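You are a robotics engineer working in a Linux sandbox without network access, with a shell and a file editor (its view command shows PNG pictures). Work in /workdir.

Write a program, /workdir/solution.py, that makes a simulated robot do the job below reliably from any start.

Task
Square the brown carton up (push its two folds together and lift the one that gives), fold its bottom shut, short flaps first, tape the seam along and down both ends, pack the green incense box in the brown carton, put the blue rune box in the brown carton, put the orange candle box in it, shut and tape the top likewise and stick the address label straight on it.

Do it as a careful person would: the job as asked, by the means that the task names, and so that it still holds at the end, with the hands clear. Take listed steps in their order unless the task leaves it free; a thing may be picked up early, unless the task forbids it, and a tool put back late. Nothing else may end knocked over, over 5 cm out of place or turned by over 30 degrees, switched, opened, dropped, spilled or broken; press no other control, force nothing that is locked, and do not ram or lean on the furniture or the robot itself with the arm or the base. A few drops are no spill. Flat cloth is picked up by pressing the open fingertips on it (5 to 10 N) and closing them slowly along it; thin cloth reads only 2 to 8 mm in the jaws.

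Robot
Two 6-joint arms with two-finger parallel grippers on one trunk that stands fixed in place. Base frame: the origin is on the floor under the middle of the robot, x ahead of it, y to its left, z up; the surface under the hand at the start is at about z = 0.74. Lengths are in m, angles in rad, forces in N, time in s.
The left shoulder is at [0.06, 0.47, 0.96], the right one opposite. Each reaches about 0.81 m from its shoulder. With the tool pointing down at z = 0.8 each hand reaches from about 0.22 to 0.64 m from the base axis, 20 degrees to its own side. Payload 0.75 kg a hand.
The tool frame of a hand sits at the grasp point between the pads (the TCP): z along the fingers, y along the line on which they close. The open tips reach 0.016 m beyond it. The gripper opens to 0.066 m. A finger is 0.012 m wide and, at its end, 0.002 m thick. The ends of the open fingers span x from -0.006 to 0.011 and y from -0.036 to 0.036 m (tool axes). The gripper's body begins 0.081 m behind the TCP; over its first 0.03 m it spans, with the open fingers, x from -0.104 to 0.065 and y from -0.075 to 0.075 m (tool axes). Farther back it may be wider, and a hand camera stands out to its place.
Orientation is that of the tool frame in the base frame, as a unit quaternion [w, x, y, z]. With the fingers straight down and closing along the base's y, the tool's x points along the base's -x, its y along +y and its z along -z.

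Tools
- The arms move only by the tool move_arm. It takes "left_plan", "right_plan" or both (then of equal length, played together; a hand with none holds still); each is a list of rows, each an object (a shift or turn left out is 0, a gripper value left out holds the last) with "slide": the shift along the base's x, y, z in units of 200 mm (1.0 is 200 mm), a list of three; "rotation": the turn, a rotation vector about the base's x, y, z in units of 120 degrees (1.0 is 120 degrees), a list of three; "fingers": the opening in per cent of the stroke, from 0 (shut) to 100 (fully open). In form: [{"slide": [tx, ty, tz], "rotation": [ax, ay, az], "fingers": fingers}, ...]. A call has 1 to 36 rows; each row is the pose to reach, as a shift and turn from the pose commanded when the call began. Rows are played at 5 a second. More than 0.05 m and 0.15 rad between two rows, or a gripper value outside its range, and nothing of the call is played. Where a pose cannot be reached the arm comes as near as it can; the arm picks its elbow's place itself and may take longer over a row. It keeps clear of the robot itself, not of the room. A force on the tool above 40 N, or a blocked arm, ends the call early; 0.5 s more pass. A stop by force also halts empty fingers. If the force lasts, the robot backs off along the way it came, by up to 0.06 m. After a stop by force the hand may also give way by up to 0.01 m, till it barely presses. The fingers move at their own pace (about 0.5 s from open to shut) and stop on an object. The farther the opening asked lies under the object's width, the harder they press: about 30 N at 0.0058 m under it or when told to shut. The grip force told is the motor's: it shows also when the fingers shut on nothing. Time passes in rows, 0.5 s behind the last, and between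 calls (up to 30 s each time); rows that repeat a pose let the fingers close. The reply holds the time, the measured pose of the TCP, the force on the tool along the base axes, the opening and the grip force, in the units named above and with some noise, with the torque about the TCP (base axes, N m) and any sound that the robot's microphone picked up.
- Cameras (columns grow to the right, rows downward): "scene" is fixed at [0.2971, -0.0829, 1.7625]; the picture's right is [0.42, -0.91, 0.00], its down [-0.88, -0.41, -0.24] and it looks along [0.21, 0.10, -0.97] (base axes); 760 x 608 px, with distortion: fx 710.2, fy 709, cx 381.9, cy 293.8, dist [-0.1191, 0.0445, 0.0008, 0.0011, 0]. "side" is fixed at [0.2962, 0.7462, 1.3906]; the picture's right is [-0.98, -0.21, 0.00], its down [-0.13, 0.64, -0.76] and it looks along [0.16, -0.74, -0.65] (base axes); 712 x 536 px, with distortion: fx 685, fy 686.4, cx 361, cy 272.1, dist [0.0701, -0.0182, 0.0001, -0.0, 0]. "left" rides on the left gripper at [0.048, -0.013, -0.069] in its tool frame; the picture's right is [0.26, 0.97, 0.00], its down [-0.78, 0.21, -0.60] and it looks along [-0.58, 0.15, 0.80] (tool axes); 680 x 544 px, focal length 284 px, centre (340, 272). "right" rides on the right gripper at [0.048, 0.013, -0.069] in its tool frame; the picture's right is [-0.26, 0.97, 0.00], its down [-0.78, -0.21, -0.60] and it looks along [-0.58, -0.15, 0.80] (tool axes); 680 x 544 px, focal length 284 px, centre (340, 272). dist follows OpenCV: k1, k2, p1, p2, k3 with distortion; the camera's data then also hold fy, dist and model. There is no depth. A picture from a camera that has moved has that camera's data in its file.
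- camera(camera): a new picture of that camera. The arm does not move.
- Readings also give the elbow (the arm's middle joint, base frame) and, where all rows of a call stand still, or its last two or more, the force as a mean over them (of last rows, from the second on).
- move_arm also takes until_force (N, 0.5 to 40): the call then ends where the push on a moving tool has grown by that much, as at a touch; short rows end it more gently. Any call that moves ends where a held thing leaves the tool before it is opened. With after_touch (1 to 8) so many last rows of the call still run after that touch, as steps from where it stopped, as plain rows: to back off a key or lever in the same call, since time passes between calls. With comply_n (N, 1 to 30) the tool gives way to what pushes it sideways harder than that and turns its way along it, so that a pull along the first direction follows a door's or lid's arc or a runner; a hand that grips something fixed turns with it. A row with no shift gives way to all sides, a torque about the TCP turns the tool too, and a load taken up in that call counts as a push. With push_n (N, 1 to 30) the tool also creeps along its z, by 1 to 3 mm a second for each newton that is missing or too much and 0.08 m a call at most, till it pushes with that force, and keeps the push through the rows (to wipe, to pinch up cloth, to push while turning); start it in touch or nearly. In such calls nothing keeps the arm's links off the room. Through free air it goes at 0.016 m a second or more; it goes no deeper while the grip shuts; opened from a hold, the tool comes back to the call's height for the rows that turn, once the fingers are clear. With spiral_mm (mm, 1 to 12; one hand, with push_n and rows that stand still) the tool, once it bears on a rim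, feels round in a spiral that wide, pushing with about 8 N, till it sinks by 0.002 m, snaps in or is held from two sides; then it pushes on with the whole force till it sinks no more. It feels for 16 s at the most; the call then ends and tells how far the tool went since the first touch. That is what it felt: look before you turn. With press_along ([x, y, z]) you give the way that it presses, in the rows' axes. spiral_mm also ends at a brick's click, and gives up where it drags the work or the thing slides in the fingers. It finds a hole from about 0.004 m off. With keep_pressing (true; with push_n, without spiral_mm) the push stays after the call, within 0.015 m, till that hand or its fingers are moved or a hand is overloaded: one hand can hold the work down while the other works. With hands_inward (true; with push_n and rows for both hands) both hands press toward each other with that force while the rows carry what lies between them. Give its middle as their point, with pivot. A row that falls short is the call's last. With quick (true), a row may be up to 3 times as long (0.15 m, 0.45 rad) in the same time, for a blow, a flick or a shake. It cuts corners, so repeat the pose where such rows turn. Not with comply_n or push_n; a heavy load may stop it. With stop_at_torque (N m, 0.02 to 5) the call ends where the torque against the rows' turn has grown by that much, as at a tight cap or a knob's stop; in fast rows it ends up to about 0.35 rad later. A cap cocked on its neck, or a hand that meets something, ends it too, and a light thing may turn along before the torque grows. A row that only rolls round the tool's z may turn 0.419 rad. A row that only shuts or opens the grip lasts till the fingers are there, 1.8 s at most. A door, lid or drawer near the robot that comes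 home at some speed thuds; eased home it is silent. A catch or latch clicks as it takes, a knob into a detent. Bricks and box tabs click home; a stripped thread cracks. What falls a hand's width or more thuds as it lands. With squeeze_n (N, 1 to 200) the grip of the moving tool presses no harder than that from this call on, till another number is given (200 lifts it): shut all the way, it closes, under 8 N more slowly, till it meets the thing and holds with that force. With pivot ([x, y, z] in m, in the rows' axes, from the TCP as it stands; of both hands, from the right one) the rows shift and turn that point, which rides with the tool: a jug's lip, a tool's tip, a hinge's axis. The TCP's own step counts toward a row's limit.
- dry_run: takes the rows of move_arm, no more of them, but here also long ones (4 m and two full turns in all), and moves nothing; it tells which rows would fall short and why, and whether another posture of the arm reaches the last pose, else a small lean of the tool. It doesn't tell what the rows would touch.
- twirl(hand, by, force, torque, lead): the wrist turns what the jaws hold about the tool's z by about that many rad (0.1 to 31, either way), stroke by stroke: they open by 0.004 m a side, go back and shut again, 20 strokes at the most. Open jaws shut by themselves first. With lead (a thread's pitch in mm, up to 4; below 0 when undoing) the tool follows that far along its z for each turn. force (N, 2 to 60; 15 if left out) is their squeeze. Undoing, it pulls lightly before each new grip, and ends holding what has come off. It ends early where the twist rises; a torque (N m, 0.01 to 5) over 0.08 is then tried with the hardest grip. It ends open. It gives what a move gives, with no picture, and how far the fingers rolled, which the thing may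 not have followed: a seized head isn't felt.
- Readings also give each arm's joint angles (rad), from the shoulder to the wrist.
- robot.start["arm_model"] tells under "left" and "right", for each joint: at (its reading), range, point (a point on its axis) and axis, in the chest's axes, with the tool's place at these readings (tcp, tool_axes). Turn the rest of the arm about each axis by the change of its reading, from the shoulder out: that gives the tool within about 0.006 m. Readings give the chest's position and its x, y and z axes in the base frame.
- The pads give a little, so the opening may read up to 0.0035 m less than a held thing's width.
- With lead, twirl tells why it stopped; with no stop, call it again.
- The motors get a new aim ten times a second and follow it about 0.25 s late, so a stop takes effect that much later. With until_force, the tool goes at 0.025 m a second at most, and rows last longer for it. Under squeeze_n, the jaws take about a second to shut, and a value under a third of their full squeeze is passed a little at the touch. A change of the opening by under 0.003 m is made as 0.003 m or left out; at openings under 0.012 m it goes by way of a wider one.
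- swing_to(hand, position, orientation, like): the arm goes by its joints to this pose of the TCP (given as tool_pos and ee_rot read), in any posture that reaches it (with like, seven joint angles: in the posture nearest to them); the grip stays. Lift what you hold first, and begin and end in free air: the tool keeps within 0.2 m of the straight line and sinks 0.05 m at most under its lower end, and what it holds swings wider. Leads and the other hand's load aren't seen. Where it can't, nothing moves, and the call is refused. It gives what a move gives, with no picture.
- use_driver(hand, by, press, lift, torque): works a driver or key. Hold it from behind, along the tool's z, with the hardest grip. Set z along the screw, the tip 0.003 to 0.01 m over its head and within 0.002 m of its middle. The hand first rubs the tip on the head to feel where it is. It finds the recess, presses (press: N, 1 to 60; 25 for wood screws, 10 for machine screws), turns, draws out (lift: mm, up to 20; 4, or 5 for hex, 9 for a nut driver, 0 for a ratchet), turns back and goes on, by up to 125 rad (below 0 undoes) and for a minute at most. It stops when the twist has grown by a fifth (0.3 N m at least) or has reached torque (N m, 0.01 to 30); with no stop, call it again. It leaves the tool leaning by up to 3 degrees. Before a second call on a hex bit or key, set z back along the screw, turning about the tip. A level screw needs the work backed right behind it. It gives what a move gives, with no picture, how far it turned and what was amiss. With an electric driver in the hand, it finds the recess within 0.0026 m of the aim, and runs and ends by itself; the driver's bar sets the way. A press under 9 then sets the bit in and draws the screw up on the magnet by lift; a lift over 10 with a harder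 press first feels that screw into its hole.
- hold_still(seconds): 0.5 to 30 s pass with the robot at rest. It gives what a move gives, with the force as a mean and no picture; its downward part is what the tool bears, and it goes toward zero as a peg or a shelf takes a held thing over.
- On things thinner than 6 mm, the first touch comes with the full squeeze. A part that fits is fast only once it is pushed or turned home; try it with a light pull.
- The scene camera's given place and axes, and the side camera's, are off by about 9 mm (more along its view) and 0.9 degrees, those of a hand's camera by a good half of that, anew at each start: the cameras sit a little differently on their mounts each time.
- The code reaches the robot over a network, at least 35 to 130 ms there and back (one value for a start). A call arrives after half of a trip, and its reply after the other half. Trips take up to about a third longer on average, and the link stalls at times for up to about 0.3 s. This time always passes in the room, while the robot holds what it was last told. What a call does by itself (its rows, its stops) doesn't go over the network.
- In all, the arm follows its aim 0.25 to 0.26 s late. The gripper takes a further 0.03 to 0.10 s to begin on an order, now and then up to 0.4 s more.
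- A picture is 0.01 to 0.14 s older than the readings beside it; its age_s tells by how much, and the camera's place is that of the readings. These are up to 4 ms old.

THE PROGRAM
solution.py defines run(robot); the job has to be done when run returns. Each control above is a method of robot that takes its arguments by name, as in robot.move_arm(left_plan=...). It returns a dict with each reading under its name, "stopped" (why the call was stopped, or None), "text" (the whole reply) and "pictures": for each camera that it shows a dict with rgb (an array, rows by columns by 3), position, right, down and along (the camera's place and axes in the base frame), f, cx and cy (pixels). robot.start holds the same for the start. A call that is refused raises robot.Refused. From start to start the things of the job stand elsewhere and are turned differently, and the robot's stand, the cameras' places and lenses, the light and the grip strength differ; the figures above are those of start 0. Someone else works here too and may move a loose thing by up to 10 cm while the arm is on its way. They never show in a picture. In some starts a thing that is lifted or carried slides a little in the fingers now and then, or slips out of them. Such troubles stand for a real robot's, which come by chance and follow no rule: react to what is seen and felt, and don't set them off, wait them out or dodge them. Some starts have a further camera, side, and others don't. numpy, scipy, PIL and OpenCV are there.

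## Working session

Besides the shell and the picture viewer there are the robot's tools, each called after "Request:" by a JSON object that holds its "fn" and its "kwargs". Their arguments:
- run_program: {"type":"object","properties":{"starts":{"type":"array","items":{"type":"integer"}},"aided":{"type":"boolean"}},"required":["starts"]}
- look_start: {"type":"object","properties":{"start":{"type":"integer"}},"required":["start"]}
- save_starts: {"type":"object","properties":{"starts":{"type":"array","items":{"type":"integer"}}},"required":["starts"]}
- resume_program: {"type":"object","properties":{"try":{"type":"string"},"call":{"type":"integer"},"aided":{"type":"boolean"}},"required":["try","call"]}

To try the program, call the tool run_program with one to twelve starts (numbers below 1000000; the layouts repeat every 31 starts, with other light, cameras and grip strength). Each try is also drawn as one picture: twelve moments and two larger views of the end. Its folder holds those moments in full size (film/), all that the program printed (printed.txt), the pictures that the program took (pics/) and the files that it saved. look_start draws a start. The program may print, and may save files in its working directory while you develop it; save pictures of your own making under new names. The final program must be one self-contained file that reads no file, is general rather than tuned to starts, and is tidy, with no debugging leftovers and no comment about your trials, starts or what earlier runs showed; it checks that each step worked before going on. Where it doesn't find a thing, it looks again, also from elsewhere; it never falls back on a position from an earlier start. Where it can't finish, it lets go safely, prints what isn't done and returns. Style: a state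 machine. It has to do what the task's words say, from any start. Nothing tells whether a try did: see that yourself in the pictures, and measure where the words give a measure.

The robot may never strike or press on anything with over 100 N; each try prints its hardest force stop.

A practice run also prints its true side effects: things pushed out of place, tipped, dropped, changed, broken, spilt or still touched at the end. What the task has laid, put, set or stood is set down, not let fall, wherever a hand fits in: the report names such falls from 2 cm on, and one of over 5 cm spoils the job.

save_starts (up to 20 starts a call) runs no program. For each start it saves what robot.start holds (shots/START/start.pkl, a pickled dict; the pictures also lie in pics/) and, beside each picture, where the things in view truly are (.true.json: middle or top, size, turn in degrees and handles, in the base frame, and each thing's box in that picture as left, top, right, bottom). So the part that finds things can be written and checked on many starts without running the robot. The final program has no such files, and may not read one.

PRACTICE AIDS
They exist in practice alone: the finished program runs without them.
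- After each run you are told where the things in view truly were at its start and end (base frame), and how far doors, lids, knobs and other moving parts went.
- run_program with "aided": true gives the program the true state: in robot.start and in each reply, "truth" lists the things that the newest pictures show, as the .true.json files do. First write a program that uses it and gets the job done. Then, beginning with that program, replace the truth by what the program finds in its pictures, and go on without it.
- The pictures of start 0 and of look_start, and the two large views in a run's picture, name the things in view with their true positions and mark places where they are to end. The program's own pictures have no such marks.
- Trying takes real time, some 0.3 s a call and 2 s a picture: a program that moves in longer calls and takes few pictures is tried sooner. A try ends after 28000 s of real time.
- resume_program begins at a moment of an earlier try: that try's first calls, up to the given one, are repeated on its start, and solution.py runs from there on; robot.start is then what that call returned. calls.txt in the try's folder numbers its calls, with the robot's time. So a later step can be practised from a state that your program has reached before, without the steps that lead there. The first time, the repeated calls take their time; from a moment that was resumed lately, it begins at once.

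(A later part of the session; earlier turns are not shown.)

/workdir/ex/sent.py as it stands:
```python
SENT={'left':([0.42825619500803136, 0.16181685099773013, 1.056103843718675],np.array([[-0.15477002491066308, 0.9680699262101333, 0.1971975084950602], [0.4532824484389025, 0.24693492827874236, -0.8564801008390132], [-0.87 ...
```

View /workdir/v/m.png

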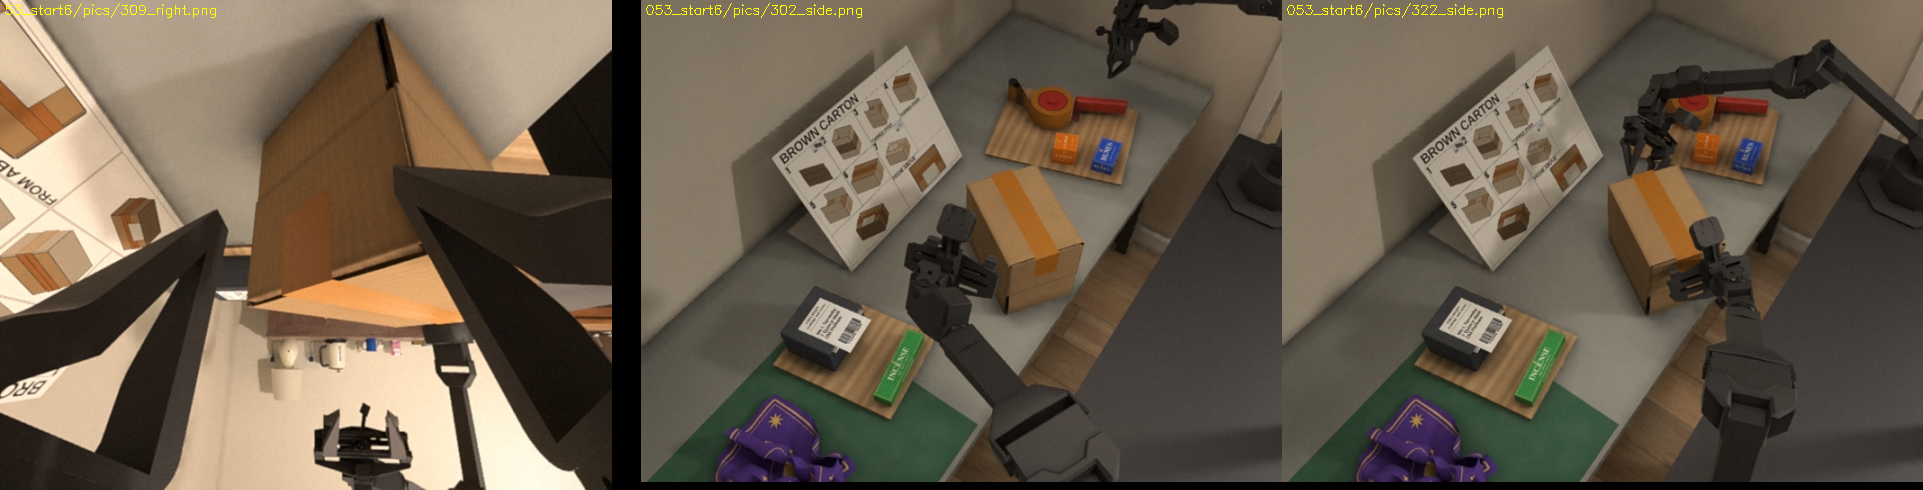

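```bash
cd /workdir; ls; ls ex src; wc -l src/*.py ex/{sq,fl,fl2,fl3,gun,gun2,tp,e32,e33,cl}.py; cat src/a_math.py
```

```text
__pycache__
an1.py
an10.py
an11.py
an2.py
an3.py
an4.py
an5.py
an6.py
an7.py
an8.py
an9.py
crop.py
ex
last.sh
lib.py
mk.sh
mosaic.py
pics
runs
sent.py
shots
show.sh
sl.sh
solution.py
src
start0
v
ex:
cl.py
e10.py
e11.py
e12.py
e13.py
e14.py
e15.py
e16.py
e17.py
e18.py
e19.py
e2.py
e20.py
e21.py
e22.py
e23.py
e24.py
e25.py
e26.py
e27.py
e28.py
e29.py
e3.py
e30.py
e31.py
e32.py
e33.py
e34.py
e4.py
e5.py
e6.py
e7.py
e8.py
e9.py
fl.py
fl2.py
fl3.py
fold.py
gun.py
gun2.py
sent.py
sq.py
tp.py

src:
a_math.py
b_motion.py
base0.py
bot0.py
c_things.py
cam0.py
dbg.py
kin.py
  205 src/a_math.py
  199 src/b_motion.py
   32 src/base0.py
   79 src/bot0.py
   49 src/c_things.py
   24 src/cam0.py
   89 src/dbg.py
   50 src/kin.py
  104 ex/sq.py
   20 ex/fl.py
   32 ex/fl2.py
   35 ex/fl3.py
   16 ex/gun.py
   30 ex/gun2.py
    7 ex/tp.py
   23 ex/e32.py
   14 ex/e33.py
   23 ex/cl.py
 1031 total
import math

import cv2
import numpy as np
from scipy import ndimage
from scipy.optimize import least_squares
from scipy.spatial.transform import Rotation

X, Y, Z = np.eye(3)
rad, deg = math.radians, math.degrees


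# ------------------------------------------------------------------ geometry

def vec(*a):
    return np.array(a, float)


def norm(v):
    return float(np.linalg.norm(v))


def unit(v):
    return np.asarray(v, float) / norm(v)


def wrap(a):
    return (a + math.pi) % (2 * math.pi) - math.pi


def rv(v):
    """Rotation matrix of a rotation vector."""
    return cv2.Rodrigues(np.asarray(v, float))[0]


def lg(R):
    """Rotation vector of a rotation matrix."""
    w = vec(R[2, 1] - R[1, 2], R[0, 2] - R[2, 0], R[1, 0] - R[0, 1]) / 2
    s, c = norm(w), (R[0, 0] + R[1, 1] + R[2, 2] - 1) / 2
    if c < -0.9:
        return Rotation.from_matrix(R).as_rotvec()
    return w if s < 1e-9 else w * (math.atan2(s, c) / s)


def Rx(a):
    c, s = math.cos(a), math.sin(a)
    return np.array([[1, 0, 0], [0, c, -s], [0, s, c]])


def Ry(a):
    c, s = math.cos(a), math.sin(a)
    return np.array([[c, 0, s], [0, 1, 0], [-s, 0, c]])


def Rz(a):
    c, s = math.cos(a), math.sin(a)
    return np.array([[c, -s, 0], [s, c, 0], [0, 0, 1]])


def from_quat(q):
    return Rotation.from_quat([q[1], q[2], q[3], q[0]]).as_matrix()


def to_quat(R):
    return [float(v) for v in np.roll(Rotation.from_matrix(R).as_quat(), 1)]


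def axes_from(z, x_hint):
    """Right-handed axes with this z and with x as near to the hint as can be."""
    z = unit(z)
    x = unit(x_hint - z * (np.asarray(x_hint) @ z))
    return np.column_stack([x, np.cross(z, x), z])


class Pose:
    """A rigid frame; `@` chains frames or maps points."""

    def __init__(self, p=(0, 0, 0), R=None):
        self.p = np.array(p, float)
        self.R = np.eye(3) if R is None else R

    def __matmul__(self, other):
        if isinstance(other, Pose):
            return Pose(self.p + self.R @ other.p, self.R @ other.R)
        return np.asarray(other, float) @ self.R.T + self.p

    def inv(self):
        return Pose(-self.R.T @ self.p, self.R.T)

    def moved(self, shift):
        return Pose(self.p + shift, self.R)

    def toward(self, other, t):
        return Pose(self.p + (other.p - self.p) * t, rv(lg(other.R @ self.R.T) * t) @ self.R)

    def gap(self, other):
        return norm(other.p - self.p), norm(lg(other.R @ self.R.T))

    @property
    def yaw(self):
        return math.atan2(self.R[1, 0], self.R[0, 0])


def flat_pose(x, y, yaw, z=0.0):
    return Pose((x, y, z), Rz(yaw))


DOWN = axes_from(-Z, -X)


def aim(heading, lean, roll=0.0):
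    """Tool axes (angles in degrees): fingers down, leant so that they point towards the heading."""
    return Rz(rad(heading)) @ Ry(-rad(lean)) @ DOWN @ Rz(rad(roll))


# ------------------------------------------------------------------ arm model

HANDS = ("left", "right")
SIDE = {"left": 1.0, "right": -1.0}
UPPER_ARM, FOREARM, HAND_LENGTH, ELBOW_BEND = 0.30594, 0.3, 0.1997, 0.1974
LIMITS = np.array([[-3.054, 3.054], [-1.815, 1.2217], [0.035, 3.107],
                   [-3.054, 3.054], [-1.8326, 2.199], [-3.054, 3.054]])
STIFFNESS = vec(78, 340, 320, 48, 110, 25)
TIP = vec(0.0025, 0, 0.016)


def shoulder(hand):
    return vec(0.06, 0.47 * SIDE[hand], 0.96)


def chain(hand, q):
    """Tool pose, joint axes and a point on each axis."""
    m, s = -SIDE[hand], shoulder(hand)
    R = Rz(m * q[0]) @ Ry(q[1] + ELBOW_BEND)
    elbow, pitch = s + R[:, 2] * UPPER_ARM, R[:, 1]
    R = R @ Ry(q[2] - ELBOW_BEND)
    wrist, fore = elbow + R[:, 2] * FOREARM, R[:, 2]
    R = R @ Rz(m * q[3])
    nod = R[:, 1]
    R = R @ Ry(q[4]) @ Rz(m * q[5])
    return (Pose(wrist + R[:, 2] * HAND_LENGTH, R), np.array([m * Z, pitch, pitch, m * fore, nod, m * R[:, 2]]),
            np.array([s, s, elbow, wrist, wrist, wrist]))


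def fk(hand, q):
    return chain(hand, q)[0]


def jacobian(hand, q):
    tool, axes, points = chain(hand, q)
    return tool, np.vstack([np.cross(axes, tool.p - points).T, axes.T])


def ik(hand, pose):
    """Both wrist postures that give this pose; none where it is too far."""
    m = -SIDE[hand]
    w = pose.p - pose.R[:, 2] * HAND_LENGTH - shoulder(hand)
    c = (w @ w - UPPER_ARM ** 2 - FOREARM ** 2) / (2 * UPPER_ARM * FOREARM)
    if abs(c) > 1:
        return []
    waist, elbow = math.atan2(w[1], w[0]), math.acos(c)
    lift = math.atan2(math.hypot(w[0], w[1]), w[2]) - math.atan2(FOREARM * math.sin(elbow), UPPER_ARM + FOREARM * c)
    M = (Rz(waist) @ Ry(lift + elbow)).T @ pose.R
    nod = math.acos(max(-1.0, min(1.0, M[2, 2])))
    return [vec(m * waist, lift - ELBOW_BEND, elbow + ELBOW_BEND, m * math.atan2(s * M[1, 2], s * M[0, 2]), s * nod,
                m * math.atan2(s * M[2, 1], -s * M[2, 0])) for s in (1, -1)]


def slack(q):
    """How far the nearest joint is from its end."""
    return float(np.min(np.minimum(q - LIMITS[:, 0], LIMITS[:, 1] - q)))


def follow(hand, q, pose):
    """The posture near q that gives the pose; damped, so that it stays calm where the wrist is straight."""
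    weight = vec(1, 1, 1, 0.2, 0.2, 0.2)
    for _ in range(8):
        tool, J = jacobian(hand, q)
        error = np.r_[pose.p - tool.p, lg(pose.R @ tool.R.T)] * weight
        if norm(error) < 5e-5:
            break
        J = J * weight[:, None]
        q = np.clip(q + np.linalg.solve(J.T @ J + 0.02 ** 2 * np.eye(6), J.T @ error),
                    LIMITS[:, 0] + 0.03, LIMITS[:, 1] - 0.03)
    return q


def gravity_torque(hand, q):
    tool, axes, points = chain(hand, q)
    s, elbow, wrist = points[0], points[2], points[3]
    links = [(0.8, s + (elbow - s) * 0.7), (0.32, elbow + (wrist - elbow) * 0.35), (0.41, elbow + (wrist - elbow) * 0.8),
             (0.1, wrist + tool.R[:, 2] * 0.04), (0.55, wrist + tool.R[:, 2] * 0.1 - tool.R[:, 0] * 0.01)]
    torque, mass, moment = np.zeros(6), 0.0, np.zeros(3)
    for j in range(5, 0, -1):
        mass, moment = mass + links[j - 1][0], moment + links[j - 1][0] * links[j - 1][1]
        arm = moment - mass * points[j]
        torque[j] = 9.81 * (arm[0] * axes[j][1] - arm[1] * axes[j][0])
    return torque


def sag_and_friction(hand, q):
    """How far a joint's command has to lead its reading: against gravity, and against friction."""
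    g = gravity_torque(hand, q)
    sag = vec(0, -1.85, 0.9, 0, -1.0, 0) - vec(0, 2.85, 2.9, 16, 7, 0) * g
    return sag * 1e-3, vec(4.9, 4.0 + 1.2 * abs(g[1]), 8.5, 4.3, 3.2, 7.5) * 1e-3
```

```bash
cd /workdir; cat src/b_motion.py src/c_things.py src/dbg.py; cat mk.sh sl.sh show.sh sent.py
```

```text
# ------------------------------------------------------------------ motion

class Trouble(Exception):
    """A step did not turn out as it should."""


class Arm:
    """One soft arm: where it is, where it is meant to be, and the command that takes it there."""

    def __init__(self, hand):
        self.hand, self.side = hand, SIDE[hand]
        self.offsets = np.zeros(6)      # true joint angles less their readings
        self.mount = Pose()             # true place of the hand's camera in its told frame
        self.read = self.goal = self.asked = self.sent = None
        self.rub = np.zeros(6)          # the side on which each joint's friction bears
        self.trim = np.zeros(6)         # what feedback has added to the command
        self.load = None                # (weight in N, its place in the tool frame)
        self.width = self.squeeze = 0.0
        self.force = np.zeros(3)

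    def take(self, reply):
        q = np.delete(np.array(reply[self.hand + "_joint angles"], float), 2)
        tool, J = jacobian(self.hand, q)
        self.read = q + np.linalg.pinv(J[:3], 0.05) @ (np.array(reply[self.hand + "_tool_pos"]) - tool.p)
        self.width, self.squeeze = reply[self.hand + "_gripper_width"], reply[self.hand + "_finger_force"]
        self.force = np.array(reply[self.hand + "_wrist_force"], float)

    def restart(self, reply):
        """The robot has put its command where the arm stands."""
        self.sent = Pose(reply[self.hand + "_tool_pos"], from_quat(reply[self.hand + "_ee_rot"]))
        self.goal, self.asked, self.rub, self.trim = self.q, self.read, np.zeros(6), np.zeros(6)

    @property
    def q(self):
        return self.read + self.offsets

    @property
    def pose(self):
        return fk(self.hand, self.q)

    @property
    def aim(self):
        return fk(self.hand, self.goal)

    @property
    def tip(self):
        return self.pose @ TIP

    def command(self, q, push=None):
        """The posture to ask for so that the arm goes to posture q, bearing its load and pushing with (force, point)."""
        self.rub = np.clip(self.rub + (q - self.goal) / 0.002, -1, 1)
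        self.goal = q
        sag, friction = sag_and_friction(self.hand, q)
        lead = sag + friction * self.rub + self.trim
        tool, J = jacobian(self.hand, q)
        for force, point in ([(self.load[0] * Z, self.load[1])] if self.load else []) + ([push] if push else []):
            lead = lead + J.T @ np.r_[force, np.cross(tool.R @ point, force)] / STIFFNESS
        return np.clip(q - self.offsets + lead, LIMITS[:, 0] + 0.003, LIMITS[:, 1] - 0.003)


class Step:
    """One row of a plan: a posture, with a gripper opening (m) and a push if they are wanted."""

    def __init__(self, q, opening=None, push=None):
        self.q, self.opening, self.push = q, opening, push


def line(start, end, step):
    """Poses from start (left out) to end, at most a step (m) apart."""
    shift, turn = start.gap(end)
    n = max(1, math.ceil(shift / step), math.ceil(turn / min(0.12, step * 6)))
    return [start.toward(end, (i + 1) / n) for i in range(n)]


def rows_between(hand, start, end):
    """Into how many rows a move between two postures has to be cut."""
    n = max(1, math.ceil(np.abs(end - start).max() / 0.14))
    while True:
        poses = [fk(hand, start + (end - start) * i / n) for i in range(n + 1)]
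        worst = max(max(shift / 0.044, turn / 0.135) for shift, turn in (a.gap(b) for a, b in zip(poses, poses[1:])))
        if worst <= 1:
            return n
        n = max(n + 1, math.ceil(n * worst))


def at_tip(point, R):
    """The tool pose that puts the fingertips at this point."""
    return Pose(point - R @ TIP, R)


class Body:
    """Both arms and the cameras, in true (calibrated) coordinates."""

    STROKE = 0.066

    def __init__(self, robot):
        self.robot = robot
        self.arms = {hand: Arm(hand) for hand in HANDS}
        self.left, self.right = self.arms["left"], self.arms["right"]
        self.reply = robot.start
        for arm in self.arms.values():
            arm.take(self.reply)
            arm.restart(self.reply)

    def call(self, name, **arguments):
        reply = getattr(self.robot, name)(**arguments)
        if "left_tool_pos" in reply:
            self.reply = reply
            for arm in self.arms.values():
                arm.take(reply)
        return reply

    def swing(self, arm, q):
        """Go to a posture by the joints; this also fixes what the command is."""
        arm.goal, arm.rub, arm.trim = q, np.sign(q - arm.q), np.zeros(6)
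        asked = arm.command(q)
        pose = fk(arm.hand, asked)
        self.call("swing_to", hand=arm.hand, position=pose.p.tolist(), orientation=to_quat(pose.R),
                  like=np.insert(asked, 2, 0).tolist())
        arm.asked, arm.sent = asked, pose

    def play(self, plans, **options):
        """Play lists of steps, one for each arm, together. Tells whether they ran to their end."""
        rows = {arm: [] for arm in plans}
        for i in range(max(len(steps) for steps in plans.values())):
            steps = {arm: plan[min(i, len(plan) - 1)] for arm, plan in plans.items()}
            asked = {arm: arm.command(step.q, step.push) for arm, step in steps.items()}
            parts = max(rows_between(arm.hand, arm.asked, asked[arm]) for arm in plans)
            for arm in plans:
                rows[arm] += [(fk(arm.hand, arm.asked + (asked[arm] - arm.asked) * (k + 1) / parts), steps[arm].opening)
                              for k in range(parts)]
                arm.asked = asked[arm]
        for first in range(0, len(rows[next(iter(plans))]), 36):
            arguments = dict(options)
            for arm in plans:
                base, arguments[arm.hand + "_plan"] = arm.sent, []
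                for arm.sent, opening in rows[arm][first:first + 36]:
                    row = {"slide": ((arm.sent.p - base.p) / 0.2).tolist(),
                           "rotation": (lg(arm.sent.R @ base.R.T) / rad(120)).tolist()}
                    if opening is not None:
                        row["fingers"] = float(np.clip(opening / self.STROKE * 100, 0, 100))
                    arguments[arm.hand + "_plan"].append(row)
            reply = self.call("move_arm", **arguments)
            if reply["stopped"] or any("out of reach" in key for key in reply):
                for arm in plans:
                    arm.restart(reply)
                return False
        return True

    @staticmethod
    def steps(arm, poses, opening=None, push=None):
        q, plan = arm.goal, []
        for pose in poses:
            q = follow(arm.hand, q, pose)
            plan.append(Step(q, opening, push))
        return plan

    def trace(self, paths, opening=None, **options):
        """Follow lists of poses, one list for each arm."""
        return self.play({arm: self.steps(arm, poses, opening) for arm, poses in paths.items()}, **options)

    def go(self, targets, step=0.03, opening=None, **options):
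        """Straight moves, one for each arm; a target may also be a list of corners."""
        targets = {arm: t if isinstance(t, list) else [t] for arm, t in targets.items()}
        paths, last = {arm: [] for arm in targets}, {arm: arm.aim for arm in targets}
        for i in range(max(len(t) for t in targets.values())):
            ends = {arm: t[min(i, len(t) - 1)] for arm, t in targets.items()}
            n = max(len(line(last[arm], ends[arm], step)) for arm in targets)
            for arm in targets:
                paths[arm] += [last[arm].toward(ends[arm], (k + 1) / n) for k in range(n)]
            last = ends
        return self.trace(paths, opening, **options)

    def settle(self, *arms, within=0.0012, tries=3):
        """In free air, take out what is left between aim and reading."""
        for _ in range(tries):
            off = [arm for arm in arms if norm(arm.tip - arm.aim @ TIP) > within or arm.pose.gap(arm.aim)[1] > 0.012]
            if not off:
                break
            for arm in off:
                error = arm.goal - arm.q
                matters = np.abs(error) > vec(1, 1, 1.5, 2.5, 2.5, 5) * 1e-3
                turning = matters & (np.sign(error) != np.sign(arm.rub))
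                arm.rub = np.where(matters, np.sign(error), arm.rub)
                arm.trim = np.clip(arm.trim + np.where(turning, 0.3, 0.9) * error * matters, -0.06, 0.06)
            self.play({arm: [Step(arm.goal)] for arm in off})

    def grip(self, arm, opening, **options):
        return self.play({arm: [Step(arm.goal, opening)] * 2}, **options)

    def wait(self, seconds=0.5):
        self.call("hold_still", seconds=seconds)

    def joint_path(self, arm, q):
        """Steps that turn all joints evenly to posture q."""
        n = rows_between(arm.hand, arm.goal, q) + 1
        return [Step(arm.goal + (q - arm.goal) * (i + 1) / n) for i in range(n)]


# ------------------------------------------------------------------ things

TABLE = 0.74
LENGTH, WIDTH, HEIGHT, BOARD, FLAP = 0.22, 0.15, 0.101, 0.0035, 0.075
WALLS = ("front", "left", "back", "right")
HINGE = {"front": 0.0513, "back": 0.0513, "left": 0.0472, "right": 0.0472}
LYING = np.column_stack([Y, Z, X])


class Block:
    """A box shape: the pose of its middle and its size."""

    def __init__(self, pose, size, name=""):
        self.pose, self.half, self.name = pose, np.asarray(size, float) / 2, name

    def distance(self, points):
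        """Signed distance of points from its surface."""
        d = np.abs((points - self.pose.p) @ self.pose.R) - self.half
        return np.linalg.norm(np.maximum(d, 0), axis=-1) + np.minimum(d.max(axis=-1), 0)

    def corners(self):
        return self.pose @ (self.half * np.array([[a, b, c] for a in (-1, 1) for b in (-1, 1) for c in (-1, 1)]))


class Carton:
    """The carton, about the middle of its walls: x along it to the left wall, y to the back wall, z to the top."""

    def __init__(self, pose, skew=90.0, flaps=None):
        self.pose, self.skew = pose, skew
        self.flaps = dict(flaps or {})      # degrees folded, by (wall, +1 top or -1 bottom)

    def wall_frames(self):
        """For each wall its width and a frame on its inner face, with x along it and y pointing out."""
        across = vec(-math.cos(rad(self.skew)), math.sin(rad(self.skew)), 0)
        table = {"front": (-across * WIDTH / 2, -X, LENGTH), "back": (across * WIDTH / 2, X, LENGTH),
                 "left": (X * LENGTH / 2, -across, WIDTH), "right": (-X * LENGTH / 2, across, WIDTH)}
        return {wall: (self.pose @ Pose(p, np.column_stack([x, np.cross(Z, x), Z])), width)
                for wall, (p, x, width) in table.items()}

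    def plates(self):
        plates = {}
        for wall, (frame, width) in self.wall_frames().items():
            plates[wall] = Block(frame @ Pose(Y * BOARD / 2), (width, BOARD, HEIGHT), "carton")
            for end in (1, -1):
                hinge = frame @ Pose(Z * end * HINGE[wall] + Y * BOARD / 2, Rx(end * rad(self.flaps.get((wall, end), 0.0))))
                plates[wall, end] = Block(hinge @ Pose(Z * end * FLAP / 2), (width - 0.004, BOARD, FLAP), "carton")
        return plates


# ---- debugging aids (experiments only)
import pickle
np.set_printoptions(precision=4, suppress=True, linewidth=170)
_LOG = open('log.txt', 'w')
def log(*a): print(*a, file=_LOG); _LOG.flush()
_call = Body.call
def _dcall(self, name, **kw):
    if not hasattr(self, 'rec'): self.rec = []; self.truth = {t['name']: t for t in self.robot.start.get('truth', [])}; self.live = set()
    r = _call(self, name, **kw)
    for t in r.get('truth', []): self.truth[t['name']] = t
    self.live = {t['name'] for t in r.get('truth', [])}
    self.rec.append((name, kw, {k: v for k, v in r.items() if k != 'pictures'}, {h: (a.sent.p, a.sent.R, a.goal, a.offsets, a.asked) for h, a in self.arms.items()}))
    if r.get('stopped'): log(len(self.rec), 'STOP', r['stopped'][:150])
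    for k in r:
        if 'reach' in k or 'sound' in k or 'hear' in k or 'micro' in k: log(len(self.rec), k, r[k])
    return r
Body.call = _dcall
def save(b): pickle.dump(b.rec, open('rec.pkl', 'wb'))
def cam(b, *cs):
    for c in cs: p = b.call('camera', camera=c)['pictures'][c]
    return p
def st(a):
    return f"{a.hand[0]} tip={np.round(a.tip*1000).astype(int)} err={np.round((a.tip-a.aim@TIP)*1000,1)} rot={np.round(np.degrees(lg(a.pose.R@a.aim.R.T)),1)} F={np.round(a.force)} w={a.width*1000:.1f}"
def cart(b):
    T = b.truth; s = f'#{len(b.rec)} '
    if 'brown carton' in T: t = T['brown carton']; s += f"C{'=' if 'brown carton' in b.live else '~'}{t['centre']} yaw {t['yaw']} tilt {t['tilt']} "
    for n, t in sorted(T.items()):
        if 'now' in t and n in b.live and (abs(t['now']) > 1.5) and n!='brown carton back wall': s += ''.join(w[0] for w in n.split()[2:]) + '=' + str(int(t['now'])) + ' '
    return s
def best(arm, pose):
    c = [q for q in ik(arm.hand, pose) if slack(q) > 0.02]
    return min(c, key=lambda q: np.abs(q - arm.goal).sum())
def jgo(b, arm, pose): return b.play({arm: b.joint_path(arm, best(arm, pose))})
OFF6 = {'left': np.radians([1.3, 1., -1.3, -3.6, 0.3, -1.3]), 'right': np.radians([0.5, 0.1, 0, -1.7, 0.5, -5.6])}
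def begin(robot, sync=True):
    b = Body(robot)
    for h, a in b.arms.items(): a.offsets = OFF6[h]; a.goal = a.q
    if sync:
        for a in b.arms.values(): b.swing(a, a.q + vec(0, -0.03, 0, 0, 0, 0))
    else:
        for a in b.arms.values():
            a.asked=a.read + sag_and_friction(a.hand, a.read)[0]; a.sent = fk(a.hand, a.asked)
        b.wait()
    return b
def touch(b, arms):
    """lower onto the table, give the height error"""
    pass
def gun_true(b):
    t=b.truth['red tape gun']; return f"gun{'=' if 'red tape gun' in b.live else '~'} {t['centre']} yaw {t['yaw']} tilt {t['tilt']} h {t['handles'][0]} z {t['foot_top_z']}"
def names(b): return [t for n,t in b.truth.items() if n in b.live and not any(k in n for k in('carton','box','board','cloth','feeder','label','gun'))]
def branch(arm,poses):
    """first posture from which the whole path can be followed best"""
    out=[]
    for q0 in ik(arm.hand,poses[0]):
        q=q0; s=slack(q); e=0
        for a,c in zip(poses,poses[1:]):
            for p in line(a,c,0.03):
                q=follow(arm.hand,q,p); s=min(s,slack(q)); g=fk(arm.hand,q).gap(p); e=max(e,g[0]+0.2*g[1])
        out.append((min(s,0.25)-100*max(0,e-0.001)-0.02*np.abs(q0-arm.goal).sum(),s,e,q0,q))
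    out.sort(key=lambda x:-x[0]); log(arm.hand,'branch slack %.2f err %.4f'%out[0][1:3],np.degrees(out[0][3]).round(),np.degrees(out[0][4]).round())
    return out[0][3]
def true_carton(b,quiet=False):
    T={n:b.truth[n] for n in b.live}; th=None; flaps={}; pts={}
    for n,t in T.items():
        w=n.split()
        if n=='brown carton': pts['front']=t['centre']
        elif n.startswith('brown carton') and w[-1]=='wall': pts[w[2]]=t['centre']; th=180-t['now'] if w[2]=='back' else t['now']
        elif n.startswith('brown carton') and w[-1]=='flap': k=(w[2],1 if w[3]=='top' else -1); flaps[k]=t['now']; pts[k]=t['centre']
    old=getattr(b,'tc',None)
    if th is None: th=old.skew if old else 90
    if old: flaps={**old.flaps,**flaps}
    if len(pts)<3: log('carton not seen'); return old
    c=Carton(Pose(),th,flaps); P=c.plates(); a=np.array([P[k].pose.p for k in pts]); d=np.array(list(pts.values()))
    R=Rotation.align_vectors(d-d.mean(0),a-a.mean(0))[0].as_matrix(); c.pose=Pose(d.mean(0)-R@a.mean(0),R); b.tc=c
    if not quiet: log(f"#{len(b.rec)} TC {np.round(c.pose.p*1e3)} head {deg(c.pose.yaw):.1f} z {np.round(R[:,2],2)} skew {th:.1f} rms {np.abs(c.pose@a-d).max()*1e3:.1f}",' '.join(f"{k[0][0]}{'bt'[k[1]>0]}{'=' if k in pts else '~'}{v:.0f}" for k,v in sorted(flaps.items(),key=lambda x:(x[0][1],x[0][0])) if abs(v)>2))
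    return c
def camT(hand):
    s=SIDE[hand]; M=np.column_stack([[0.26*s,0.97,0],[-0.78,0.21*s,-0.60],[-0.58,0.15*s,0.80]]); u,_,vt=np.linalg.svd(M)
    return Pose((0.048,-0.013*s,-0.069),u@vt)
def look_at(b,a,eye,target,down):
    z=unit(np.asarray(target)-eye); R=axes_from(z,np.cross(down,z)); jgo(b,a,Pose(eye,R)@camT(a.hand).inv()); b.settle(a); return cam(b,a.hand)
def carry_on(robot,loads={},presses={}):
    """go on from a resumed moment without moving the arms"""
    b=Body(robot)
    for h,a in b.arms.items():
        a.offsets=OFF6[h]; a.goal=a.q; a.load=loads.get(h); a.sent=Pose(*SENT[h][:2]); a.goal=np.array(SENT[h][2]); a.asked=follow(h,a.read,a.sent)
    return b
#!/bin/bash
cat src/a_math.py src/b_motion.py src/c_things.py src/dbg.py "$@" > solution.py; python3 -m py_compile solution.py
#!/bin/bash
d=$(./last.sh); cut -c1-200 $d/log.txt; tail -8 $d/printed.txt | cut -c1-300
[ $# -gt 0 ] && python3 crop.py "$@"
#!/bin/bash
# show.sh [cols] [scale] [grep]
d=$(./last.sh); cut -c1-220 $d/log.txt; cat $d/printed.txt | tail -8 | cut -c1-300
python3 mosaic.py v/m.png ${1:-4} ${2:-0.6} $(ls $d/pics/*.png | grep -v /000_ | grep -E "${3:-.}" | tail -${4:-12})
import pickle,sys,numpy as np
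r=pickle.load(open(f'runs/{sys.argv[1]}/rec.pkl','rb')); s=r[int(sys.argv[2])-1][3]
print('SENT={'+','.join(f"'{h}':({v[0].tolist()},np.array({v[1].tolist()}),{v[2].tolist()})" for h,v in s.items())+'}')
```

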